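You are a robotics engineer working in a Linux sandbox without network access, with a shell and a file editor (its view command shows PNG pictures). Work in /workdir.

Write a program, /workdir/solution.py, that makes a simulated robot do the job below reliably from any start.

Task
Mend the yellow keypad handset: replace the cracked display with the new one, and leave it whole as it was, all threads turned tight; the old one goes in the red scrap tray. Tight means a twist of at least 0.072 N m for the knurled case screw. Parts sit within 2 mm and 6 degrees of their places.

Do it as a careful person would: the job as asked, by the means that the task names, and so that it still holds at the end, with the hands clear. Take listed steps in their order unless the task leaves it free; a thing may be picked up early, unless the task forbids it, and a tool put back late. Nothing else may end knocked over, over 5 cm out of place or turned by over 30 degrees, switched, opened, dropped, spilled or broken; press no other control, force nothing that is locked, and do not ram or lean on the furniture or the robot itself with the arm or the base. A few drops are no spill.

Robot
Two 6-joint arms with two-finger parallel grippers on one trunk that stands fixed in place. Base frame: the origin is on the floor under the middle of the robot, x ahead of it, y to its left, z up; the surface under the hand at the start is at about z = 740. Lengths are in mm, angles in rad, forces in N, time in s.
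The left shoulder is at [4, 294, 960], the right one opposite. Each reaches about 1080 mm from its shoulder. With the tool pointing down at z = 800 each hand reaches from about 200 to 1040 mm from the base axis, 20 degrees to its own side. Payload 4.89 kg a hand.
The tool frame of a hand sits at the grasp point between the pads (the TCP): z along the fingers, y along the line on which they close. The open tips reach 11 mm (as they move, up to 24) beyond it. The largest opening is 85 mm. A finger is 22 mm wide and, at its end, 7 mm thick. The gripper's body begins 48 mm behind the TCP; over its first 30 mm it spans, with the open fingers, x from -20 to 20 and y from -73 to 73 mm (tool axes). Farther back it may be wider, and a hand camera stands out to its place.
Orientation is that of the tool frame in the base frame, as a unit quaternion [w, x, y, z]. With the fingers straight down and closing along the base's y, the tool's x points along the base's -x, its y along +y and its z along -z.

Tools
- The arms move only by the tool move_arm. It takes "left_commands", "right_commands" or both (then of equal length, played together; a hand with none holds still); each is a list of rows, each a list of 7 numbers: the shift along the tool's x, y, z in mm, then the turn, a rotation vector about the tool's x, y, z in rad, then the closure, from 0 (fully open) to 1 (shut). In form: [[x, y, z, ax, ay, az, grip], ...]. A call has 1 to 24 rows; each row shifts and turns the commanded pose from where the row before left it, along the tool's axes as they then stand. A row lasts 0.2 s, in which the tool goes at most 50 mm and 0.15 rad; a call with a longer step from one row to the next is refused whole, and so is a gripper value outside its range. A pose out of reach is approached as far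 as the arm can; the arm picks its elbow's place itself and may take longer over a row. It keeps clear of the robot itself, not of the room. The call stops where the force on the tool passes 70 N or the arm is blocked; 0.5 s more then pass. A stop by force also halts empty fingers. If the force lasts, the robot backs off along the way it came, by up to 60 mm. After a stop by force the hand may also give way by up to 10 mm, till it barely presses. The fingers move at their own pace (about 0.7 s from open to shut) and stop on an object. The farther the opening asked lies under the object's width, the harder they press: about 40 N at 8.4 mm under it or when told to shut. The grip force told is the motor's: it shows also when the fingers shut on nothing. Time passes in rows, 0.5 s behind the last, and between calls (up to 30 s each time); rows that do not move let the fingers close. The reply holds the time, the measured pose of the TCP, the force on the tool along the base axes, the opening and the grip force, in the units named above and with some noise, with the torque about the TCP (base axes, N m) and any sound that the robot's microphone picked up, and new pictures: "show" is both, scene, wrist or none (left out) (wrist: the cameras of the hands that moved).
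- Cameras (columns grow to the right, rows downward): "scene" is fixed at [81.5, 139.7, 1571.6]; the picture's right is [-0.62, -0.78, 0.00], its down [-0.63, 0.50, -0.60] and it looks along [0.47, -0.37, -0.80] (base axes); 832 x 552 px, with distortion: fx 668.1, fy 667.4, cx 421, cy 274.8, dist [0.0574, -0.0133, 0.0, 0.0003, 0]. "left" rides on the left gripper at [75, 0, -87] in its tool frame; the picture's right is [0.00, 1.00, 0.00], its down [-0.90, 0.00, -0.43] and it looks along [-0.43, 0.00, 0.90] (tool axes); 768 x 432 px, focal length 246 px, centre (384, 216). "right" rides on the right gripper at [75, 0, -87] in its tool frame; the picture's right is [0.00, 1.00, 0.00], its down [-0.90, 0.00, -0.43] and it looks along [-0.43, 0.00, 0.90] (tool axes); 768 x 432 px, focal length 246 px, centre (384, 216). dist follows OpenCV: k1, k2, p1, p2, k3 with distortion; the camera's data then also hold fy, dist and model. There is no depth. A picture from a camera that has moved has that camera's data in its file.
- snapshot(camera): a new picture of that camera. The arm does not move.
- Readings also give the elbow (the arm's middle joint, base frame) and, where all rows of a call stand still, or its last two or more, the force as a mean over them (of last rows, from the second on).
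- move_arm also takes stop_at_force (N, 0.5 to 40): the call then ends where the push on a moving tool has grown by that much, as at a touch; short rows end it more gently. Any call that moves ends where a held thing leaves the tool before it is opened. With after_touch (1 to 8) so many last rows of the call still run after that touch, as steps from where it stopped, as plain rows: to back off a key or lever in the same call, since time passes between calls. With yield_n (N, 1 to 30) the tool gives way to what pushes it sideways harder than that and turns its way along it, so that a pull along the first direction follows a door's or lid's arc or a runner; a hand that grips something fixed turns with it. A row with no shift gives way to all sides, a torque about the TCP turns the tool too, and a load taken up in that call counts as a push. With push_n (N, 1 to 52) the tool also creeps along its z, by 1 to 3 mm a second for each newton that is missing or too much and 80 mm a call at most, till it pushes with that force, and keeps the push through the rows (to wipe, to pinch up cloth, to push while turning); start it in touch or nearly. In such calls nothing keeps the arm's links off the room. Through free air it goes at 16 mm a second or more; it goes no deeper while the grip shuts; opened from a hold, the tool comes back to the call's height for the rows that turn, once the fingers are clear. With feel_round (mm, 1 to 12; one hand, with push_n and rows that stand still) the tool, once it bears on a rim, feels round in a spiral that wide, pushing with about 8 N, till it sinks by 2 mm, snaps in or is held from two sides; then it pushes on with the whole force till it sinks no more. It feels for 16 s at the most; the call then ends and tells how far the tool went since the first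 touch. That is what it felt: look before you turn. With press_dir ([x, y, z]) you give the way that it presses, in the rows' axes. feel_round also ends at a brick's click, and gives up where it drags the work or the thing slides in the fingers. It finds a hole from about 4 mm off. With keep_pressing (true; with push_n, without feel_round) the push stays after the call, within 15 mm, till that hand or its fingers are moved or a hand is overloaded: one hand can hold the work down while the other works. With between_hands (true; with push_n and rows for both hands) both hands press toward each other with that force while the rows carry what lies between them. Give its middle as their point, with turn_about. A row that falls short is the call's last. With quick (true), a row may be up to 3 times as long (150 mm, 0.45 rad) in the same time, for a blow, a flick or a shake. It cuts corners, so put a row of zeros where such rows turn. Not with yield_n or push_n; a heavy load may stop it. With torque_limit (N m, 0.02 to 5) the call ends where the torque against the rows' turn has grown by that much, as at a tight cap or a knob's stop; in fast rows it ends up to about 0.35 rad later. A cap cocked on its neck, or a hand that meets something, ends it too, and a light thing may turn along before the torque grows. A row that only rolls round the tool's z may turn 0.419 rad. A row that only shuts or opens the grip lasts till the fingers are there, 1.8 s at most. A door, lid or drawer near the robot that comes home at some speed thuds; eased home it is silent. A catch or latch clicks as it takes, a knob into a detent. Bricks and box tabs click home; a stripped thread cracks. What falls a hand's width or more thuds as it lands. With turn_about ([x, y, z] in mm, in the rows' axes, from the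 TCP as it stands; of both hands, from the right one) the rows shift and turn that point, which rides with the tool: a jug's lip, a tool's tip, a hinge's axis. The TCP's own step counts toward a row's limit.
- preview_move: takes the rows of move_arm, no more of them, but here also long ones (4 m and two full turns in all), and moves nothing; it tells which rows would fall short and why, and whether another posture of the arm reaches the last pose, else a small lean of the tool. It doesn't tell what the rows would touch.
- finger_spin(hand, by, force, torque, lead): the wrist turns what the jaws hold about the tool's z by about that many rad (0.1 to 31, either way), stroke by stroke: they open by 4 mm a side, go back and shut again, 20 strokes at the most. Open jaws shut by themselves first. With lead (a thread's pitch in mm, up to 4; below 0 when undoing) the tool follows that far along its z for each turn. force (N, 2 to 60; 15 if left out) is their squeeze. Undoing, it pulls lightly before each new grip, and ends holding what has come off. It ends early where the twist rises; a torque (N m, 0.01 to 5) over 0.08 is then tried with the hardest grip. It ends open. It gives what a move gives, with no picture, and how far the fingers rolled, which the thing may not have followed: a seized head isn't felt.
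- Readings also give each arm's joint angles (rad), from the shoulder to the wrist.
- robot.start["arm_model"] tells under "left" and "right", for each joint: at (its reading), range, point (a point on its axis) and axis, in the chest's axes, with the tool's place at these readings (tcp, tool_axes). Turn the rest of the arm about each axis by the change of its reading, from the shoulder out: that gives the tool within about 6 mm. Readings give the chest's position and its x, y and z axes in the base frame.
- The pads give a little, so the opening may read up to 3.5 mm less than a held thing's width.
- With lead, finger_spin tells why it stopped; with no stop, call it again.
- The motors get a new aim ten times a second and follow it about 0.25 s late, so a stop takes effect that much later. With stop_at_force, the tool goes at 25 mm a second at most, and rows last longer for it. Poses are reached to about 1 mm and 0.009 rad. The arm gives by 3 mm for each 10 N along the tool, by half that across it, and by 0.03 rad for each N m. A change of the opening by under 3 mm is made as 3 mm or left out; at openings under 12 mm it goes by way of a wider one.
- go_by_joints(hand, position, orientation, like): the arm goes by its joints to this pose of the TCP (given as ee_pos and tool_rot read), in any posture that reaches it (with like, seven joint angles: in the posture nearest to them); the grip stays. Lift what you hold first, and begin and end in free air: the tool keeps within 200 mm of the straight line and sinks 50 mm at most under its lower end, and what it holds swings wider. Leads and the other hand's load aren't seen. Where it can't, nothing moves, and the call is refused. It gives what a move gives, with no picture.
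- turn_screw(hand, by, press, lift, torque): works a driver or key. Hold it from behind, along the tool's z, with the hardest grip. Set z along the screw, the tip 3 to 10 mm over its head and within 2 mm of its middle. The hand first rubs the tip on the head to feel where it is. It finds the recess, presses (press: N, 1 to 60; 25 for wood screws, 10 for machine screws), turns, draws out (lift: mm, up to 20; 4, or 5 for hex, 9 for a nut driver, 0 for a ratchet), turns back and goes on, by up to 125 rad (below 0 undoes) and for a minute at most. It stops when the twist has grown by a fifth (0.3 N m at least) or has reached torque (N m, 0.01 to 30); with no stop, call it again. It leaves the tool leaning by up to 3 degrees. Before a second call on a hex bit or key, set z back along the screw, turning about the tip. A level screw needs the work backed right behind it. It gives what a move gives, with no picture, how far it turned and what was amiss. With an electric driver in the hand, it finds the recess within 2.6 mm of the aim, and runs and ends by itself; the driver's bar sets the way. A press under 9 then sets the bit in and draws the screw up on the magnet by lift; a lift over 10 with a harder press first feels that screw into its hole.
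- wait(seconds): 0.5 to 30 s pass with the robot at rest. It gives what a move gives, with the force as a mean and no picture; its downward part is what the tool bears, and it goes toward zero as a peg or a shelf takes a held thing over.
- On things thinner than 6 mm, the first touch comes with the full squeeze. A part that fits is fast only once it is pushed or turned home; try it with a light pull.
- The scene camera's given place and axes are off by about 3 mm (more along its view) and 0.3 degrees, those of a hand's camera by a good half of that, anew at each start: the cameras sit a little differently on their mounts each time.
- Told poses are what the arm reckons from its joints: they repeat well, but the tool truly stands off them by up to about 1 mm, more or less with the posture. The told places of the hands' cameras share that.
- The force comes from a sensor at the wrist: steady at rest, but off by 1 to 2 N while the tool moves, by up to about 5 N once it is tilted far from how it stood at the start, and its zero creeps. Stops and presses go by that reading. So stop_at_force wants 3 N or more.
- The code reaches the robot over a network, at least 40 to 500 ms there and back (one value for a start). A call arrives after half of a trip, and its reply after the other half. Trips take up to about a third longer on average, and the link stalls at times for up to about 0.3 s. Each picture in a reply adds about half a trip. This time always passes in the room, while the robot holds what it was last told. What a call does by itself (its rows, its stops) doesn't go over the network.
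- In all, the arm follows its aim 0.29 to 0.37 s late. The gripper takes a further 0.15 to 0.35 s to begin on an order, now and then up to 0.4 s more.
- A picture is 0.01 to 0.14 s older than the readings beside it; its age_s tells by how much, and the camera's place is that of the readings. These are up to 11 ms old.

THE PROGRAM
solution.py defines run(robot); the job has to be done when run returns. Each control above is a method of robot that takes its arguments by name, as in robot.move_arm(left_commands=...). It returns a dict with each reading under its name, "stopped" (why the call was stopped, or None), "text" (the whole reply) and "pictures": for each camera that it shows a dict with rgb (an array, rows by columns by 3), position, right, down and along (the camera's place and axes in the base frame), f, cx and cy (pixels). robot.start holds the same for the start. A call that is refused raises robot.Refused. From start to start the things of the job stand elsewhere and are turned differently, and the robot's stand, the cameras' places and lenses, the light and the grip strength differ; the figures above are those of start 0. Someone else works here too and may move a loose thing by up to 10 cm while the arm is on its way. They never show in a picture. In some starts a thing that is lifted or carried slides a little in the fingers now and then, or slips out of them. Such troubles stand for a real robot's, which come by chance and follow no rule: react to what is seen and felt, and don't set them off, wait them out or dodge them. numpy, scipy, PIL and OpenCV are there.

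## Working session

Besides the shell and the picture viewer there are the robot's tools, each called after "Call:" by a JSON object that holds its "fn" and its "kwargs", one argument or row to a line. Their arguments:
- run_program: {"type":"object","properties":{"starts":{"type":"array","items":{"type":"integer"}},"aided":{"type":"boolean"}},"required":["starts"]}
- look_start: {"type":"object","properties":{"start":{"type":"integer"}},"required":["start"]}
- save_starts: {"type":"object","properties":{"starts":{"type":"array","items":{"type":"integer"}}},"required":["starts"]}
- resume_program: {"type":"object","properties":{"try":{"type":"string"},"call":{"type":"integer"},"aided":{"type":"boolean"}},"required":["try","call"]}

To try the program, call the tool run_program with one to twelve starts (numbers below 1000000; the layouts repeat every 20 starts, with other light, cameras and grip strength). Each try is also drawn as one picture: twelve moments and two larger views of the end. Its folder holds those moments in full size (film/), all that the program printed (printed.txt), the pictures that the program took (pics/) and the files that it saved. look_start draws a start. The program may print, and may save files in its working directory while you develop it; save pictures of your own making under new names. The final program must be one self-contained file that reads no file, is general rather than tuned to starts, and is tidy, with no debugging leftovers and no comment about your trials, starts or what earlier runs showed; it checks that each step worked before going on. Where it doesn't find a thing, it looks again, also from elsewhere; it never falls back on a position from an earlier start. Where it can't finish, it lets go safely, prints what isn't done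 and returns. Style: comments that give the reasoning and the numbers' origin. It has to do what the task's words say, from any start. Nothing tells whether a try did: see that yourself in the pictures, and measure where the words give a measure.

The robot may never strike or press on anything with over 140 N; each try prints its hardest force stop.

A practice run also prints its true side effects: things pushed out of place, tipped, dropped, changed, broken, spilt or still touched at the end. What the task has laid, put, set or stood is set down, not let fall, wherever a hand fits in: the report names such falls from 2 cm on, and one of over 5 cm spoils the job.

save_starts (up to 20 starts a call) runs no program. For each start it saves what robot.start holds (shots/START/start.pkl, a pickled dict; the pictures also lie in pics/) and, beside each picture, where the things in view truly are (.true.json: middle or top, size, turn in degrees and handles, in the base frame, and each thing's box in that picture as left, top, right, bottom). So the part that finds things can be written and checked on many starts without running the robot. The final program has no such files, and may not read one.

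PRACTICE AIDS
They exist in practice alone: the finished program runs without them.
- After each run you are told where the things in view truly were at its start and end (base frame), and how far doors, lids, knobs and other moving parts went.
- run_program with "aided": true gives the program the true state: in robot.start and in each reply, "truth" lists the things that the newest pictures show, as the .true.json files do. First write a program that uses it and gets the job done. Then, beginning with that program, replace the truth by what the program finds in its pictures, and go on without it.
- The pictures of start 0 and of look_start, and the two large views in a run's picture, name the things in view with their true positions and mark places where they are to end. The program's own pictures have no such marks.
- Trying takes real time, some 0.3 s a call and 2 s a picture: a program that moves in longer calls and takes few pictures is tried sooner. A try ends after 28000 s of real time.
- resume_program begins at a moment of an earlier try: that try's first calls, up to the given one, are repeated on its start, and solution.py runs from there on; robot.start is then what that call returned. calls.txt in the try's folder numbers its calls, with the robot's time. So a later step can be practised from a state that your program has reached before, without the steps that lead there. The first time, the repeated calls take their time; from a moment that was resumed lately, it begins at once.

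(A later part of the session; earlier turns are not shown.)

```bash
cd /workdir; cat dev/base.py; cat dev/e8.py; cat dev/bundle.py; cat runs/009_start1/printed.txt | head -150; nproc; free -g
```

```text
import numpy as np, cv2, pickle, os, time, json
from scipy.spatial.transform import Rotation as Rot

def quat_R(q):
    return Rot.from_quat([q[1], q[2], q[3], q[0]]).as_matrix()

def down(yaw=0.0, pitch=0.0, roll=0.0):
    R0 = np.diag([-1.0, 1.0, -1.0])
    return Rot.from_euler('z', yaw).as_matrix() @ R0 @ Rot.from_euler('y', pitch).as_matrix() @ Rot.from_euler('x', roll).as_matrix()

def tip(w):
    return np.sqrt(57.15**2 - (w/2 - 4.9)**2) - 32.8

class Arm:
    def __init__(s, robot, side, grip=None):
        s.robot, s.side = robot, side
        s.take(robot.start); s.sync()
        s.grip = grip if grip is not None else (0.0 if s.width > 83 else 1 - s.width / 85)
    def sync(s):
        s.cp, s.cR = s.p.copy(), s.R.copy()
    def take(s, r):
        s.r = r
        s.p = np.array(r[s.side + '_ee_pos'], float)
        s.R = quat_R(r[s.side + '_tool_rot'])
        s.F = np.array(r.get(s.side + '_mean force', r[s.side + '_force']), float)
        s.T = np.array(r[s.side + '_ft_torque'], float)
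        s.width = r[s.side + '_width']
        s.notes = [l for l in r['text'].split('\n') if not l.startswith(('left_', 'right_', 'chest', 'time_s', 'right joints', 'left joints', 'stopped in'))]
        return r
    def rows(s, p, R, step=40., turn=0.14):
        p = np.array(p, float)
        rv = Rot.from_matrix(s.cR.T @ R).as_rotvec()
        n = int(max(1, np.ceil(np.linalg.norm(p - s.cp) / step - 1e-3), np.ceil(np.linalg.norm(rv) / turn)))
        out = []; Rc, pc = s.cR, s.cp
        for i in range(1, n + 1):
            d = np.round(Rc.T @ (s.cp + (p - s.cp) * i / n - pc), 1)
            a = np.round(Rot.from_matrix(Rc.T @ s.cR @ Rot.from_rotvec(rv * i / n).as_matrix()).as_rotvec(), 3)
            out.append([*d, *a, s.grip])
            pc = pc + Rc @ d; Rc = Rc @ Rot.from_rotvec(a).as_matrix()
        return [[float(v) for v in r] for r in out]
    def send(s, rows, free=False, **kw):
        kw.setdefault('show', 'none')
        r = s.take(s.robot.move_arm(**{s.side + '_commands': rows}, **kw))
        for w in rows:
            s.cp = s.cp + s.cR @ np.array(w[:3]); s.cR = s.cR @ Rot.from_rotvec(w[3:6]).as_matrix()
        if 'feel_round' in kw or 'yield_n' in kw or (r['stopped'] and ('measured one' in r['stopped'] or 'torque_limit' in kw)):
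            s.sync()
        elif r['stopped'] or 'push_n' in kw:
            s.cp = np.array([s.cp[0], s.cp[1], s.p[2]])
        elif free:
            s.cp = s.cp + 0.5 * (s.p - s.cp)
            s.cR = s.cR @ Rot.from_rotvec(0.4 * Rot.from_matrix(s.cR.T @ s.R).as_rotvec()).as_matrix()
        return r
    def go(s, p, R=None, step=40., still=1, free=True, **kw):
        R = s.cR if R is None else R
        rows = s.rows(p, R, step) + [[0,0,0,0,0,0,s.grip]] * still
        for i in range(0, len(rows), 24):
            r = s.send(rows[i:i+24], free=free and i + 24 >= len(rows), **kw)
            if r['stopped']: break
        return r
    def goz(s, z, free=False, **kw):
        return s.go([s.cp[0], s.cp[1], z], free=free, **kw)
    def jaws(s, w):
        s.grip = float(np.clip(1 - w / 85, 0, 1))
        return s.send([[0,0,0,0,0,0,s.grip]])
    def snap(s):
        r = s.robot.snapshot(camera=s.side); s.truth = r.get('truth')
        return r['pictures'][s.side]
    def show(s, *names):
        s.snap()
        print('    ', '; '.join(f"{t['name']} {t.get('centre')} y{t['yaw']} t{t.get('tilt')} {t.get('foot_top_z')}" for t in s.truth or [] if 'centre' in t and any(n in t['name'] for n in names)))
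    def st(s, tag=''):
        e = Rot.from_matrix(s.R @ down().T).as_rotvec()
        print(f"{tag} t={s.r['time_s']} p={s.p} c={np.round(s.cp,1)} rot={np.round(e,3)} F={s.F} T={s.T} w={s.width} ff={s.r[s.side+'_finger_force']} {(s.r['stopped'] or '')[:90]} {s.notes or ''}")

def rollrows(A, dyaw, step=0.41):
    n = int(np.ceil(abs(dyaw) / step))
    a = np.diff(np.round(np.linspace(0, -dyaw, n + 1), 3))
    return [[0, 0, 0, 0, 0, float(x), A.grip] for x in a]
def griprow(A, w):
    A.grip = float(np.clip(1 - w / 85, 0, 1))
    return [[0,0,0,0,0,0,A.grip]]
def thing(A, name, near=None):
    c = [t for t in A.truth if t['name'] == name and 'centre' in t]
    if near is not None: c.sort(key=lambda t: np.linalg.norm(np.array(t['centre'][:2]) - near))
    return c[0] if c else None
def board(u, v):
    a = np.radians(3)
    return np.array([524 + np.cos(a)*u - np.sin(a)*v, 3 + np.sin(a)*u + np.cos(a)*v])
def view(A, c, R):
    A.go(np.array(c) - R @ np.array([75, 0, -87.]), R)
def q7(A): return A.r['right_joint angles'][6]
def spin(A, d, step=0.418):
    return rollrows(A, -d, step)
def run(robot):
    L, A = Arm(robot, 'left'), Arm(robot, 'right')
    A.truth = robot.start['truth']
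    H = np.array(thing(A, 'yellow front cover')['centre'][:2]); hx, hy = H
    nd = thing(A, 'new display'); bd = thing(A, 'spares board')
    ba = np.radians(bd['yaw'] + 90)
    def brd(u, v): return np.array(bd['centre'][:2]) + np.array([np.cos(ba)*u - np.sin(ba)*v, np.sin(ba)*u + np.cos(ba)*v])
    N = ('retainer', 'keypad', 'ear', 'body', 'display', 'case screw', 'cover')
    L.go([450, 300, 1060], down())
    A.go([hx - 30, hy + 60, 960], down()); A.snap()
    A.go([hx, hy, 830], down()); A.snap()
    for yaw in (1.57, -1.57):
        A.go([hx, hy, 805], down(A_y(A))); A.send(rollrows(A, yaw - A_y(A)) + griprow(A, 85)); A.snap()
    A.send(rollrows(A, -A_y(A)))
    for sx in (hx - 61, hx + 61):
        A.grip = 1 - 22/85
        A.go([sx, hy, 815], down())
        A.send(spin(A, 2.9 - q7(A)))
        z0 = 775.0 + tip(14)
        A.go([sx, hy, z0], step=15); A.st('at screw'); A.snap()
        for i in range(7):
            A.send(griprow(A, 0) + spin(A, -5.8) + griprow(A, 0)*2); A.st('stroke %d' % i)
            z = A.cp[2]
            if i == 5 and sx < hx:
                A.goz(z + 3, step=2, still=3); A.st(' pull'); A.show('case screw', 'cover')
                A.goz(z, step=2, still=0)
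            if i < 6:
                g = griprow(A, 22)
                A.send(g + ([[0, 0, -1.2, 0, 0, 0, A.grip]] if i % 2 == 0 else []) + spin(A, 5.8))
        A.jaws(24); A.show('case screw'); A.goz(815, still=0); A.send(rollrows(A, -A_y(A))); A.show('case screw')
    A.grip = 1 - 70/85
    A.go([hx, hy, 815], down()); A.show(*N)
    A.go([hx, hy, 765 + tip(58)], step=15, still=3); A.st('at cover')
    A.jaws(51); A.st('grip'); A.snap(); cov = A.p.copy()
    z = A.cp[2]
    A.goz(z + 4, step=2, still=3); A.st('lift'); A.show(*N)
    if thing(A, 'cracked display')['centre'][2] > 765: 
        A.goz(z, step=2); A.jaws(70); A.goz(830); return
    A.goz(z + 18, step=5); A.show(*N)
    A.go([*brd(54, 50), z + 18], down(ba), step=25); A.snap()
    A.goz(z - 9, step=8, still=0)
    A.goz(z - 18, step=2, stop_at_force=3); A.st('cover down'); covp = A.p.copy()
    A.jaws(70); A.goz(810); A.show('cover', 'case screw')
    # retainer
    A.grip = 1 - 60/85
    A.go([hx, hy, 805], down()); A.show(*N)
    A.go([hx - 5, hy, 763.2 + tip(50)], step=10); A.jaws(43); A.st('grip ret'); A.snap(); ret = A.p.copy(); z = A.cp[2]
    A.goz(z + 14, step=4); A.show(*N)
    A.go([*brd(69, -48), z + 14], down(ba), step=20); A.snap()
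    A.goz(z - 6, step=8, still=0)
    A.goz(z - 20, step=2, stop_at_force=3); A.st('retainer down'); retp = A.p.copy()
    A.jaws(60); A.goz(800); A.show(*N)
    # old display
    A.grip = 1 - 54/85
    A.go([hx + 20, hy, 800], down()); A.snap()
    A.go([hx + 20, hy, 763.7 + tip(44)], step=10); A.jaws(36); A.st('grip disp'); A.snap(); dis = A.p.copy(); z = A.cp[2]
    A.goz(z + 8, step=4); A.show('cracked', 'body')
    A.go([hx + 40, hy - 180, z + 8], step=25); A.snap(); A.goz(772, step=8, still=0)
    A.goz(760, step=2, stop_at_force=3); A.st('tray'); A.jaws(54); A.goz(805); A.show('cracked')
    nd = thing(A, 'new display') or nd
    a = np.radians(nd['yaw'] + 90)
    A.go([*nd['centre'][:2], 805], down(a)); A.show('new disp')
    A.go([*nd['centre'][:2], 753.7 + tip(44)], step=10); A.jaws(36); A.st('grip new'); A.show('new disp'); z2 = A.cp[2]
    A.goz(z + 12, step=8); A.snap()
    A.go([dis[0], dis[1], z + 12], down(), step=25); A.snap()
    A.go([dis[0], dis[1], z + 4]); A.st('above'); A.show('new disp', 'body')
    A.goz(z - 4, step=1, stop_at_force=3); A.st('seat %.1f' % dis[2]); A.show('new disp', 'body')
    A.goz(A.cp[2] - 1.5, still=3); A.st('press'); A.show('new disp', 'body')
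    A.jaws(54); A.goz(800); A.show('new disp', 'body')
    # retainer back
    A.grip = 1 - 60/85
    A.go([retp[0], retp[1], 800], down(ba)); A.snap()
    A.go(retp + [0, 0, 0.3], step=10); A.jaws(43); A.st('grip ret'); A.snap()
    A.goz(ret[2] + 14, step=8)
    A.go([ret[0], ret[1], ret[2] + 14], down(), step=20); A.snap()
    A.go([ret[0], ret[1], ret[2] + 4], step=5); A.st('above'); A.show(*N)
    A.goz(ret[2] - 4, step=1, stop_at_force=3); A.st('seat %.1f' % ret[2]); A.show(*N)
    A.goz(A.cp[2] - 1.5, still=3); A.st('press')
    A.jaws(60); A.goz(805); A.show(*N)
    A.grip = 1 - 70/85
    A.go([covp[0], covp[1], 805], down(ba)); A.snap()
    A.go(covp + [0, 0, 0.3], step=10); A.jaws(51); A.st('grip cover'); A.snap()
    A.goz(cov[2] + 18, step=8)
    A.go([cov[0], cov[1], cov[2] + 18], down(), step=20); A.snap()
    A.go([cov[0], cov[1], cov[2] + 6], step=5); A.st('above'); A.show(*N)
    A.goz(cov[2] - 4, step=1, stop_at_force=3); A.st('seat %.1f' % cov[2]); A.show(*N)
    A.goz(A.cp[2] - 1.5, still=3); A.st('press')
    A.jaws(70); A.goz(812); A.show(*N)
    for sx in (hx - 61, hx + 61):
        A.grip = 1 - 24/85
        A.go([sx, hy, 815], down()); A.show('case screw')
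        s = thing(A, 'knurled case screw', (sx, hy))
        if s['tilt'] > 20 or abs(s['centre'][1] - hy) > 3: return
        A.send(spin(A, -2.9 - q7(A)))
        z0 = 779.0 + tip(14)
        A.go([sx, hy, z0], step=15); A.st('at screw'); A.snap()
        done = False
        for i in range(9):
            z = z0 - min(i, 6) * 0.6
            g = griprow(A, 0)
            A.send(g + [[0, 0, 1.3, 0, 0, 0, A.grip]] + griprow(A, 0) * 2); A.st(' pressed')
            if i < 4:
                A.send(spin(A, 5.8) + griprow(A, 0) * 2); A.st('stroke %d' % i)
            else:
                r = A.send(spin(A, 5.8, 0.25), torque_limit=0.04); A.st('stroke %d q7=%.3f' % (i, q7(A)))
                if r['stopped']:
                    A.show('case screw', 'body')
                    for k in range(14):
                        if q7(A) > 2.95: break
                        A.send(spin(A, 0.04) + griprow(A, 0)); A.st('  nip q7=%.3f' % q7(A))
                        if A.T[2] > 0.13: done = True; break
            A.show('case screw', 'cover')
            if done: break
            g = griprow(A, 22)
            A.send(g + [[0, 0, round(A.cp[2] - (z - 0.6), 1), 0, 0, 0, A.grip]] + spin(A, -2.9 - q7(A)))
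        A.jaws(24); A.st('open'); A.goz(815, still=0); A.send(rollrows(A, -A_y(A))); A.show(*N)
def A_y(A):
    return float(np.arctan2(-A.cR[1, 0], -A.cR[0, 0]))
from data import *
np.set_printoptions(suppress=True,precision=3,linewidth=200)
from scipy.optimize import least_squares
def bundle(views, build, dims, T0, mount0=np.eye(4), fit_mount=True, fit_pose=(1,1,1,0,0,1), per_view=False, reaches=(5,3,2,1.5,1.5), sig=1.5):
    """build(d)->edges with constant sample count for small changes (uses fixed topology by finite differences)"""
    names=list(dims); d=np.array([dims[k] for k in names],float); nd=len(d)
    nv=len(views) if per_view else 1
    Ts=list(T0) if per_view else [T0]
    x=np.zeros(6+6*nv+nd)
    spread=np.r_[np.array([2,2,2,.004,.004,.004])*(1 if fit_mount else 1e-5), np.tile(np.array([5,5,5,.05,.05,.05])*np.maximum(fit_pose,1e-5),nv), np.full(nd,sig)]
    e0=build(dict(zip(names,d))); J=[]
    for k in range(nd):
        for h in (1e-4,-1e-4):
            dd=d.copy(); dd[k]+=h; e=build(dict(zip(names,dd)))
            if e.shape==e0.shape: J.append((e-e0)/h); break
        else: raise Exception(names[k])
    J=np.array(J).reshape(nd,*e0.shape)
    def un(x):
        return mount0@pose(x[:3],x[3:6]), [T@pose(x[6+6*i:9+6*i],x[9+6*i:12+6*i]) for i,T in enumerate(Ts)], e0+np.tensordot(x[6+6*nv:],J,1)
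    for reach in reaches:
        M,TT,e=un(x); obs=[]
        for i,v in enumerate(views):
            v.camera=v.told@M; T=TT[i if per_view else 0]
            pts,nn=edge_points(e,T,v.camera[:3,3]); seen=v.sample(v.free,v.project(apply(T,pts))[None])[0]>0.99
            p,ac,pl,fo=v.find_edges(e,T,reach); idx=np.where(seen)[0][fo]
            obs.append((idx,(pts-e[:,:3])[idx],ac[fo],pl[fo]))
        def misses(x):
            M,TT,e=un(x)
            return np.concatenate([np.sum((v.project(apply(TT[i if per_view else 0],e[idx,:3]+dz),v.told@M)-pl)*ac,1) for i,(v,(idx,dz,ac,pl)) in enumerate(zip(views,obs))])
        x=robust_solve(misses,x,spread,reach)
    m=misses(x); M,TT,e=un(x)
    print('med |miss|',np.median(np.abs(m)).round(3),'n',len(m),'mount',twist(M))
    for T in TT: print('  pose',twist(T))
    print('  ',{k:round(float(a),2) for k,a in zip(names,d+x[6+6*nv:])})
    for v in views: v.camera=v.told@M
    return M,TT,e
at screw t=20.8 p=[ 674.1 -260.   798.8] c=[ 674. -260.  799.] rot=[ 0.006 -0.    -2.859] F=[0.2 0.5 0.7] T=[-0.06  0.03  0.01] w=21.8 ff=0.0  
stroke 0 t=25.4 p=[ 674.1 -260.   799.4] c=[ 674. -260.  799.] rot=[0.003 0.003 2.945] F=[0.48 0.49 0.19] T=[0.   0.   0.02] w=13.6 ff=40.5  
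stroke 1 t=34.4 p=[ 673.8 -260.1  800.9] c=[ 674.  -260.   800.2] rot=[0.    0.    2.945] F=[-0.17  0.12  2.39] T=[0.01 0.   0.02] w=13.6 ff=40.7  
stroke 2 t=43.2 p=[ 673.8 -260.1  801.4] c=[ 674.  -260.   800.2] rot=[0.003 0.003 2.943] F=[-0.46  0.21  2.95] T=[-0.01 -0.05  0.  ] w=13.6 ff=40.7  
stroke 3 t=52.4 p=[ 673.8 -260.   802.1] c=[ 674.  -260.   801.4] rot=[0.    0.003 2.945] F=[-0.75  0.22  2.89] T=[-0.02 -0.03  0.03] w=13.3 ff=40.9  
stroke 4 t=61.1 p=[ 674.1 -259.7  802.2] c=[ 674.  -260.   801.4] rot=[0.    0.    2.943] F=[-0.04  0.    2.64] T=[0.06 0.02 0.01] w=13.6 ff=40.4  
stroke 5 t=70.2 p=[ 673.7 -260.1  803. ] c=[ 674.  -260.   802.6] rot=[0.003 0.003 2.943] F=[ 0.21 -0.09  2.48] T=[-0.02  0.04  0.01] w=13.3 ff=40.4  
 pull t=71.8 p=[ 673.6 -260.1  805.1] c=[ 674.  -260.   805.6] rot=[0.003 0.    2.939] F=[ 0.08 -0.1  -0.48] T=[ 0.02 -0.01  0.  ] w=13.3 ff=40.9  
     yellow front cover [735.0, -260.0, 768.0] y-90.0 t0 [762.0, 773.0]; knurled case screw [674.0, -260.0, 780.0] y106.0 t0 [773.0, 786.0]; knurled case screw [796.0, -260.0, 774.0] y-90.0 t0 [768.0, 781.0]
stroke 6 t=81.7 p=[ 673.8 -259.5  802.8] c=[ 674.  -260.   802.6] rot=[ 0.003 -0.003  2.939] F=[ 0.07 -0.07  0.18] T=[-0.04 -0.03  0.  ] w=13.6 ff=40.7  
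     knurled case screw [674.0, -260.0, 778.0] y78.0 t0 [771.0, 784.0]; knurled case screw [796.0, -260.0, 774.0] y-90.0 t0 [768.0, 781.0]
     knurled case screw [674.0, -260.0, 778.0] y78.0 t0 [771.0, 784.0]; knurled case screw [796.0, -260.0, 774.0] y-90.0 t0 [768.0, 781.0]
at screw t=91.7 p=[ 795.7 -259.7  799.5] c=[ 795.8 -259.8  799.4] rot=[-0.006 -0.003 -2.865] F=[0.1 0.1 0.2] T=[-0.03  0.01  0.01] w=20.7 ff=0.1  
< truncated lines 262-311 >
...ule [782.0, -260.0, 769.0] y-90.0 t0 [767.0, 771.0]; yellow front cover [736.0, -260.0, 768.0] y-90.0 t0 [762.0, 773.0]; knurled case screw [674.0, -260.0, 778.0] y77.0 t0 [771.0, 784.0]; knurled case screw [841.0, -264.0, 747.0] y101.0 t180 [740.0, 753.0]; cracked display [774.0, -440.0, 746.0] y-90.0 t0 [744.0, 748.0]; handset body [735.0, -260.0, 762.0] y-90.0 t0 [752.0, 772.0]
     knurled case screw [674.0, -260.0, 778.0] y77.0 t0 [771.0, 784.0]; knurled case screw [841.0, -264.0, 747.0] y101.0 t180 [740.0, 753.0]
at screw t=258.2 p=[ 674.1 -259.8  803.5] c=[ 674.  -259.9  803.4] rot=[0.003 0.003 2.937] F=[ 0.  -0.1  0.6] T=[0.02 0.   0.02] w=23.5 ff=0.2  
 pressed t=260.4 p=[ 674.2 -259.7  803.5] c=[ 674.  -259.9  802.1] rot=[0.    0.006 2.937] F=[-0.32  0.21  3.02] T=[-0.05  0.02  0.02] w=13.6 ff=41.2  
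stroke 0 t=264.3 p=[ 673.7 -259.9  802.8] c=[ 674.  -259.9  802.1] rot=[ 0.003 -0.003 -2.863] F=[-0.1   0.46  3.38] T=[-0.05 -0.02  0.02] w=13.6 ff=41.0  
     yellow front cover [736.0, -260.0, 768.0] y-90.0 t0 [762.0, 773.0]; knurled case screw [674.0, -260.0, 777.0] y105.0 t0 [770.0, 784.0]; knurled case screw [841.0, -264.0, 747.0] y101.0 t180 [740.0, 753.0]
 pressed t=270.4 p=[ 673.4 -259.6  802.7] c=[ 674.  -259.9  801.4] rot=[-0.006 -0.006  2.943] F=[-0.35  0.    2.54] T=[-0.01 -0.03  0.03] w=13.6 ff=40.9  
stroke 1 t=274.3 p=[ 673.5 -259.9  801.9] c=[ 674.  -259.9  801.4] rot=[-0.006  0.003 -2.859] F=[-2.48 -0.3   4.16] T=[-0.07  0.07  0.01] w=13.6 ff=40.9  
     yellow front cover [735.0, -260.0, 768.0] y-90.0 t0 [762.0, 773.0]; knurled case screw [674.0, -260.0, 776.0] y132.0 t0 [770.0, 783.0]; knurled case screw [841.0, -264.0, 747.0] y101.0 t180 [740.0, 753.0]
 pressed t=281.0 p=[ 674.1 -259.7  802. ] c=[ 674.  -259.9  800.8] rot=[0.    0.006 2.943] F=[-0.34  0.51  2.56] T=[-0.02  0.06  0.02] w=13.6 ff=40.9  
stroke 2 t=284.9 p=[ 674.1 -259.7  801.5] c=[ 674.  -259.9  800.8] rot=[ 0.003 -0.006 -2.855] F=[0.13 0.45 3.4 ] T=[-0.13  0.03  0.01] w=13.6 ff=40.7  
     yellow front cover [735.0, -260.0, 768.0] y-90.0 t0 [762.0, 773.0]; knurled case screw [674.0, -260.0, 776.0] y160.0 t0 [769.0, 782.0]; knurled case screw [841.0, -264.0, 747.0] y101.0 t180 [740.0, 753.0]
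 pressed t=291.5 p=[ 673.9 -259.4  801.7] c=[ 674.  -259.9  800.2] rot=[0.    0.    2.947] F=[-0.29 -0.07  2.76] T=[-0.03  0.08  0.01] w=13.3 ff=40.4  
stroke 3 t=295.4 p=[ 673.9 -259.5  801. ] c=[ 674.  -259.9  800.2] rot=[-0.003 -0.    -2.859] F=[0.13 0.39 3.01] T=[-0.08  0.01  0.02] w=13.3 ff=41.3  
     yellow front cover [736.0, -260.0, 768.0] y-90.0 t0 [762.0, 773.0]; knurled case screw [674.0, -260.0, 775.0] y-173.0 t0 [769.0, 782.0]; knurled case screw [841.0, -264.0, 747.0] y101.0 t180 [740.0, 753.0]
 pressed t=301.7 p=[ 673.8 -259.8  800.5] c=[ 674.  -259.9  799.6] rot=[0.003 0.    2.947] F=[-0.13  0.28  2.55] T=[-0.02  0.09  0.  ] w=13.6 ff=41.1  
stroke 4 q7=2.901 t=310.0 p=[ 673.8 -259.7  800. ] c=[ 674.  -259.9  799.6] rot=[-0.003 -0.    -2.859] F=[0.4 0.6 0.5] T=[-0.07  0.04  0.02] w=13.6 ff=41.0  
     yellow front cover [736.0, -260.0, 768.0] y-90.0 t0 [762.0, 773.0]; knurled case screw [674.0, -260.0, 774.0] y-146.0 t0 [768.0, 781.0]; knurled case screw [841.0, -264.0, 747.0] y101.0 t180 [740.0, 753.0]
 pressed t=316.3 p=[ 673.8 -259.6  800. ] c=[ 674.  -259.9  799. ] rot=[0.    0.    2.945] F=[-0.3   0.25  2.84] T=[-0.01  0.02  0.  ] w=13.3 ff=41.3  
stroke 5 q7=-2.449 t=317.6 p=[ 673.8 -259.5  800. ] c=[ 673.8 -259.5  800. ] rot=[0.    0.    2.492] F=[ 0.7 -0.2  0.5] T=[ 0.01  0.02 -0.02] w=13.3 ff=41.1 stopped in row 3 (right hand): the torque grew by the amount asked; the commanded pose is  
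     knurled case screw [674.0, -260.0, 774.0] y-172.0 t0 [768.0, 781.0]; knurled case screw [841.0, -264.0, 747.0] y101.0 t180 [740.0, 753.0]; handset body [735.0, -260.0, 762.0] y-90.0 t0 [752.0, 772.0]
  nip q7=-2.414 t=318.8 p=[ 673.8 -259.5  800. ] c=[ 673.8 -259.5  800. ] rot=[0.    0.    2.456] F=[0.3 0.4 0.2] T=[-0.06  0.03  0.02] w=13.3 ff=40.6  
  nip q7=-2.374 t=319.9 p=[ 673.8 -259.5  800. ] c=[ 673.8 -259.5  800. ] rot=[0.    0.    2.416] F=[ 0.  -0.2  0.3] T=[ 0.02 -0.02  0.03] w=13.3 ff=41.0  
  nip q7=-2.335 t=321.0 p=[ 673.8 -259.5  800. ] c=[ 673.8 -259.5  800. ] rot=[0.    0.    2.377] F=[-0.2  0.3  0.3] T=[-0.05 -0.03  0.02] w=13.3 ff=40.3  
  nip q7=-2.290 t=322.1 p=[ 673.8 -259.4  800. ] c=[ 673.8 -259.5  800. ] rot=[0.    0.    2.333] F=[0.3 0.1 0.1] T=[0.01 0.04 0.  ] w=13.3 ff=40.9  
  nip q7=-2.253 t=323.2 p=[ 673.9 -259.4  800. ] c=[ 673.8 -259.5  800. ] rot=[0.    0.    2.297] F=[ 0.1  0.5 -0.1] T=[-0.06  0.01  0.02] w=13.3 ff=40.4  
  nip q7=-2.211 t=324.3 p=[ 673.9 -259.4  800. ] c=[ 673.8 -259.5  800. ] rot=[0.    0.    2.253] F=[0.2 0.8 0.2] T=[-0.12  0.01  0.02] w=13.3 ff=41.0  
  nip q7=-2.175 t=325.4 p=[ 673.9 -259.4  800. ] c=[ 673.8 -259.5  800. ] rot=[0.    0.    2.217] F=[0.1 0.2 0. ] T=[-0.03  0.01  0.01] w=13.3 ff=40.7  
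  nip q7=-2.135 t=326.5 p=[ 673.9 -259.4  800. ] c=[ 673.8 -259.5  800. ] rot=[0.    0.    2.179] F=[0.1 0.4 0.8] T=[-0.05  0.    0.02] w=13.3 ff=41.3  
  nip q7=-2.093 t=327.6 p=[ 673.9 -259.4  799.9] c=[ 673.8 -259.5  800. ] rot=[0.    0.    2.134] F=[0.1 0.5 0.8] T=[-0.07  0.01  0.02] w=13.3 ff=40.7  
  nip q7=-2.056 t=328.7 p=[ 673.9 -259.4  799.9] c=[ 673.8 -259.5  800. ] rot=[0.    0.    2.099] F=[0.3 0.4 0.2] T=[-0.06  0.02  0.02] w=13.3 ff=41.3  
  nip q7=-2.012 t=329.8 p=[ 673.9 -259.4  799.9] c=[ 673.8 -259.5  800. ] rot=[0.    0.    2.055] F=[0.4 0.2 0.3] T=[-0.02  0.05  0.02] w=13.3 ff=41.3  
  nip q7=-1.976 t=330.9 p=[ 673.9 -259.4  799.9] c=[ 673.8 -259.5  800. ] rot=[0.    0.    2.017] F=[0.4 0.4 0.2] T=[-0.05  0.06  0.02] w=13.3 ff=40.9  
  nip q7=-1.932 t=332.0 p=[ 673.9 -259.4  799.9] c=[ 673.8 -259.5  800. ] rot=[0.    0.    1.977] F=[0.4 0.7 0. ] T=[-0.1   0.06  0.02] w=13.3 ff=40.9  
  nip q7=-1.895 t=333.1 p=[ 673.9 -259.4  799.9] c=[ 673.8 -259.5  800. ] rot=[0.    0.    1.939] F=[0.5 0.8 0.3] T=[-0.12  0.06  0.02] w=13.3 ff=41.0  
     yellow front cover [736.0, -260.0, 768.0] y-90.0 t0 [762.0, 773.0]; knurled case screw [674.0, -260.0, 774.0] y156.0 t0 [768.0, 781.0]; knurled case screw [841.0, -264.0, 747.0] y101.0 t180 [740.0, 753.0]
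 pressed t=337.4 p=[ 673.9 -259.3  799.9] c=[ 673.8 -259.5  798.4] rot=[0.    0.    2.941] F=[0.1  0.38 2.64] T=[-0.14  0.08  0.  ] w=13.6 ff=40.9  
stroke 6 q7=-1.751 t=339.7 p=[ 674.  -259.3  799.8] c=[ 674.  -259.3  799.8] rot=[0.    0.    1.795] F=[ 0.3 -0.2 -0.1] T=[ 0.    0.02 -0.04] w=13.6 ff=40.5 stopped in row 6 (right hand): the torque grew by the amount asked; the commanded pose is  
     knurled case screw [674.0, -260.0, 774.0] y91.0 t0 [768.0, 781.0]; knurled case screw [841.0, -264.0, 747.0] y101.0 t180 [740.0, 753.0]; handset body [735.0, -260.0, 762.0] y-90.0 t0 [752.0, 772.0]
  nip q7=-1.717 t=341.0 p=[ 673.8 -259.2  799.8] c=[ 674.  -259.3  799.8] rot=[0.    0.    1.759] F=[-0.2  0.7  0.7] T=[-0.12  0.01  0.05] w=13.6 ff=40.6  
  nip q7=-1.677 t=342.1 p=[ 673.7 -259.2  799.8] c=[ 674.  -259.3  799.8] rot=[0.    0.    1.721] F=[-0.5  0.5 -0.3] T=[-0.08 -0.06  0.04] w=13.6 ff=41.0  
  nip q7=-1.635 t=343.2 p=[ 673.7 -259.2  799.8] c=[ 674.  -259.3  799.8] rot=[0.    0.    1.678] F=[ 0.6 -0.2  0. ] T=[0.02 0.07 0.06] w=13.6 ff=41.2  
  nip q7=-1.597 t=344.3 p=[ 673.8 -259.2  799.8] c=[ 674.  -259.3  799.8] rot=[0.   0.   1.64] F=[-0.1  0.3 -0.4] T=[-0.05 -0.03  0.05] w=13.6 ff=41.5  
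  nip q7=-1.557 t=345.4 p=[ 673.8 -259.2  799.8] c=[ 674.  -259.3  799.8] rot=[0.    0.    1.599] F=[0. 0. 0.] T=[ 0.   -0.02  0.06] w=13.6 ff=41.1  
  nip q7=-1.518 t=346.5 p=[ 673.8 -259.2  799.8] c=[ 674.  -259.3  799.8] rot=[0.    0.    1.562] F=[0.2 0.3 0.3] T=[-0.05  0.01  0.08] w=13.6 ff=41.0  
  nip q7=-1.478 t=347.6 p=[ 673.8 -259.2  799.8] c=[ 674.  -259.3  799.8] rot=[0.    0.    1.523] F=[ 0.2  0.5 -0.1] T=[-0.08  0.01  0.08] w=13.6 ff=41.0  
  nip q7=-1.438 t=348.7 p=[ 673.8 -259.2  799.8] c=[ 674.  -259.3  799.8] rot=[0.    0.    1.482] F=[-0.2  0.4 -0.2] T=[-0.06 -0.05  0.08] w=13.6 ff=40.8  
  nip q7=-1.398 t=349.8 p=[ 673.8 -259.2  799.8] c=[ 674.  -259.3  799.8] rot=[0.    0.    1.442] F=[0.4 0.1 0.3] T=[-0.02  0.05  0.09] w=13.6 ff=40.7  
  nip q7=-1.360 t=350.9 p=[ 673.9 -259.3  799.7] c=[ 674.  -259.3  799.8] rot=[0.    0.    1.402] F=[0.2 0.  0.3] T=[-0.01  0.02  0.09] w=13.3 ff=40.8  
  nip q7=-1.319 t=352.0 p=[ 673.9 -259.3  799.7] c=[ 674.  -259.3  799.8] rot=[0.    0.    1.363] F=[0.2 0.  0. ] T=[0.01 0.03 0.1 ] w=13.6 ff=40.9  
  nip q7=-1.278 t=353.1 p=[ 673.9 -259.3  799.7] c=[ 674.  -259.3  799.8] rot=[0.    0.    1.321] F=[ 0.2  0.6 -0.1] T=[-0.09 -0.02  0.09] w=13.6 ff=40.9  
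  nip q7=-1.239 t=354.2 p=[ 673.9 -259.2  799.7] c=[ 674.  -259.3  799.8] rot=[0.    0.    1.283] F=[0.4 0.3 0. ] T=[-0.03  0.    0.1 ] w=13.6 ff=40.8  
  nip q7=-1.201 t=355.3 p=[ 674.  -259.2  799.7] c=[ 674.  -259.3  799.8] rot=[0.    0.    1.244] F=[0.  0.4 0.6] T=[-0.07  0.01  0.09] w=13.6 ff=40.9  
     yellow front cover [735.0, -260.0, 768.0] y-90.0 t0 [762.0, 773.0]; knurled case screw [674.0, -260.0, 774.0] y67.0 t0 [768.0, 781.0]; knurled case screw [841.0, -264.0, 747.0] y101.0 t180 [740.0, 753.0]
 pressed t=359.6 p=[ 673.8 -259.6  798.7] c=[ 674.  -259.3  797.8] rot=[0.003 0.003 2.941] F=[-0.28 -0.48  2.56] T=[-0.02  0.04  0.07] w=13.6 ff=41.2  
stroke 7 q7=-2.883 t=360.4 p=[ 673.7 -259.7  798.6] c=[ 673.7 -259.7  798.6] rot=[0.003 0.003 2.925] F=[-0.1  0.1  0.5] T=[-0.11  0.02 -0.15] w=13.3 ff=40.6 stopped in row 2 (right hand): the torque grew by the amount asked; the commanded pose is  
     knurled case screw [674.0, -260.0, 774.0] y69.0 t0 [768.0, 781.0]; knurled case screw [841.0, -264.0, 747.0] y101.0 t180 [740.0, 753.0]; handset body [735.0, -260.0, 762.0] y-90.0 t0 [752.0, 772.0]
  nip q7=-2.857 t=361.6 p=[ 673.7 -259.5  798.6] c=[ 673.7 -259.7  798.6] rot=[0.003 0.003 2.901] F=[0.3 0.9 0.6] T=[-0.04  0.02  0.09] w=13.3 ff=40.8  
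  nip q7=-2.817 t=362.7 p=[ 673.7 -259.5  798.6] c=[ 673.7 -259.7  798.6] rot=[0.003 0.003 2.859] F=[0.1 0.4 0.5] T=[-0.04  0.03  0.11] w=13.6 ff=40.5  
  nip q7=-2.780 t=363.8 p=[ 673.7 -259.5  798.6] c=[ 673.7 -259.7  798.6] rot=[0.003 0.003 2.824] F=[0.5 0.4 0.3] T=[-0.05  0.07  0.1 ] w=13.6 ff=40.8  
  nip q7=-2.737 t=364.9 p=[ 673.7 -259.5  798.6] c=[ 673.7 -259.7  798.6] rot=[0.003 0.003 2.78 ] F=[0.4 0.3 0.8] T=[-0.03  0.04  0.1 ] w=13.6 ff=40.4  
  nip q7=-2.697 t=366.0 p=[ 673.7 -259.5  798.6] c=[ 673.7 -259.7  798.6] rot=[0.003 0.003 2.741] F=[0.6 0.3 0.4] T=[-0.05  0.08  0.1 ] w=13.6 ff=40.5  
  nip q7=-2.658 t=367.1 p=[ 673.7 -259.5  798.6] c=[ 673.7 -259.7  798.6] rot=[0.003 0.003 2.7  ] F=[0.4 0.3 0.3] T=[-0.04  0.06  0.1 ] w=13.6 ff=40.4  
  nip q7=-2.618 t=368.2 p=[ 673.7 -259.4  798.6] c=[ 673.7 -259.7  798.6] rot=[0.003 0.003 2.659] F=[0.5 0.1 0.5] T=[-0.02  0.06  0.11] w=13.6 ff=41.0  
  nip q7=-2.574 t=369.3 p=[ 673.7 -259.4  798.6] c=[ 673.7 -259.7  798.6] rot=[0.003 0.003 2.618] F=[ 0.4  0.4 -0.3] T=[-0.09  0.06  0.09] w=13.6 ff=41.2  
  nip q7=-2.539 t=370.4 p=[ 673.7 -259.4  798.6] c=[ 673.7 -259.7  798.6] rot=[0.003 0.003 2.582] F=[ 0.   0.5 -0.1] T=[-0.09  0.03  0.12] w=13.6 ff=41.2  
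  nip q7=-2.496 t=371.5 p=[ 673.7 -259.4  798.6] c=[ 673.7 -259.7  798.6] rot=[0.003 0.003 2.54 ] F=[0.6 0.4 0.4] T=[-0.07  0.06  0.09] w=13.6 ff=41.1  
  nip q7=-2.457 t=372.6 p=[ 673.7 -259.4  798.6] c=[ 673.7 -259.7  798.6] rot=[0.003 0.003 2.499] F=[ 0.4  0.1 -0.2] T=[-0.02  0.01  0.1 ] w=13.3 ff=41.0  
  nip q7=-2.417 t=373.7 p=[ 673.6 -259.3  798.6] c=[ 673.7 -259.7  798.6] rot=[0.003 0.003 2.461] F=[ 0.   0.1 -0.1] T=[-0.01  0.    0.11] w=13.6 ff=41.1  
  nip q7=-2.377 t=374.8 p=[ 673.6 -259.3  798.6] c=[ 673.7 -259.7  798.6] rot=[0.003 0.003 2.42 ] F=[0.4 0.5 0.5] T=[-0.07  0.02  0.12] w=13.6 ff=40.5  
  nip q7=-2.339 t=375.9 p=[ 673.6 -259.3  798.6] c=[ 673.7 -259.7  798.6] rot=[0.003 0.    2.382] F=[ 0.2  0.4 -0.1] T=[-0.04  0.03  0.11] w=13.6 ff=40.9  
     yellow front cover [735.0, -260.0, 768.0] y-91.0 t0 [762.0, 773.0]; knurled case screw [674.0, -260.0, 774.0] y60.0 t0 [768.0, 781.0]; knurled case screw [841.0, -264.0, 747.0] y101.0 t180 [740.0, 753.0]
 pressed t=380.1 p=[ 673.6 -259.5  799.7] c=[ 673.7 -259.7  797.8] rot=[0.003 0.003 2.939] F=[-0.63 -0.17  4.6 ] T=[-0.07  0.14  0.01] w=13.6 ff=41.0  
stroke 8 q7=-2.880 t=380.9 p=[ 673.6 -259.7  799.7] c=[ 673.6 -259.7  799.7] rot=[0.003 0.003 2.923] F=[ 0.4 -0.3  0.4] T=[-0.09  0.09 -0.15] w=13.6 ff=40.9 stopped in row 2 (right hand): the torque grew by the amount asked; the commanded pose is  
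     knurled case screw [674.0, -260.0, 774.0] y62.0 t0 [768.0, 781.0]; knurled case screw [841.0, -264.0, 747.0] y101.0 t180 [740.0, 753.0]; handset body [735.0, -260.0, 762.0] y-90.0 t0 [752.0, 772.0]
  nip q7=-2.850 t=382.1 p=[ 673.5 -259.4  799.7] c=[ 673.6 -259.7  799.7] rot=[0.003 0.003 2.893] F=[0.2 1.  0.2] T=[-0.06  0.04  0.09] w=13.6 ff=40.7  
  nip q7=-2.813 t=383.2 p=[ 673.6 -259.4  799.7] c=[ 673.6 -259.7  799.7] rot=[0.003 0.003 2.857] F=[0.4 0.7 0.4] T=[-0.09  0.05  0.09] w=13.6 ff=41.3  
  nip q7=-2.770 t=384.3 p=[ 673.6 -259.4  799.7] c=[ 673.6 -259.7  799.7] rot=[0.003 0.003 2.814] F=[0.8 0.6 0.4] T=[-0.07  0.12  0.1 ] w=13.6 ff=41.0  
  nip q7=-2.731 t=385.4 p=[ 673.5 -259.4  799.7] c=[ 673.6 -259.7  799.7] rot=[0.003 0.003 2.775] F=[0.6 0.5 0.2] T=[-0.08  0.09  0.11] w=13.3 ff=41.1  
  nip q7=-2.695 t=386.5 p=[ 673.5 -259.3  799.7] c=[ 673.6 -259.7  799.7] rot=[0.003 0.003 2.739] F=[-0.1  0.7  0.4] T=[-0.11 -0.03  0.11] w=13.6 ff=40.7  
  nip q7=-2.651 t=387.6 p=[ 673.5 -259.3  799.7] c=[ 673.6 -259.7  799.7] rot=[0.003 0.003 2.696] F=[0.5 0.1 0.3] T=[-0.02  0.04  0.11] w=13.6 ff=40.3  
  nip q7=-2.615 t=388.8 p=[ 673.5 -259.3  799.7] c=[ 673.6 -259.7  799.7] rot=[0.003 0.003 2.659] F=[ 0.4 -0.2  0.2] T=[0.02 0.04 0.13] w=13.6 ff=40.8  
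  nip q7=-2.571 t=389.9 p=[ 673.5 -259.3  799.7] c=[ 673.6 -259.7  799.7] rot=[0.003 0.    2.615] F=[0.5 0.3 0.2] T=[-0.05  0.08  0.11] w=13.6 ff=40.3  
  nip q7=-2.534 t=391.0 p=[ 673.5 -259.2  799.7] c=[ 673.6 -259.7  799.7] rot=[0.003 0.003 2.578] F=[ 0.8  0.2 -0.1] T=[-0.03  0.04  0.11] w=13.6 ff=40.8  
  nip q7=-2.492 t=392.1 p=[ 673.5 -259.2  799.7] c=[ 673.6 -259.7  799.7] rot=[0.003 0.003 2.534] F=[0.6 0.2 0. ] T=[-0.04  0.08  0.1 ] w=13.6 ff=40.9  
  nip q7=-2.452 t=393.2 p=[ 673.5 -259.2  799.7] c=[ 673.6 -259.7  799.7] rot=[0.003 0.003 2.496] F=[ 0.3  0.4 -0.1] T=[-0.03  0.03  0.1 ] w=13.6 ff=40.5  
  nip q7=-2.409 t=394.3 p=[ 673.5 -259.2  799.7] c=[ 673.6 -259.7  799.7] rot=[0.003 0.    2.452] F=[0.4 0.4 0.3] T=[-0.06  0.07  0.09] w=13.6 ff=40.3  
  nip q7=-2.375 t=395.4 p=[ 673.5 -259.1  799.7] c=[ 673.6 -259.7  799.7] rot=[0.003 0.    2.42 ] F=[-0.7  0.7  1.8] T=[-0.11  0.05  0.1 ] w=13.6 ff=40.8  
2
               total        used        free      shared  buff/cache   available
Mem:               3           0           3           0           0           3
Swap:              0           0           0
```

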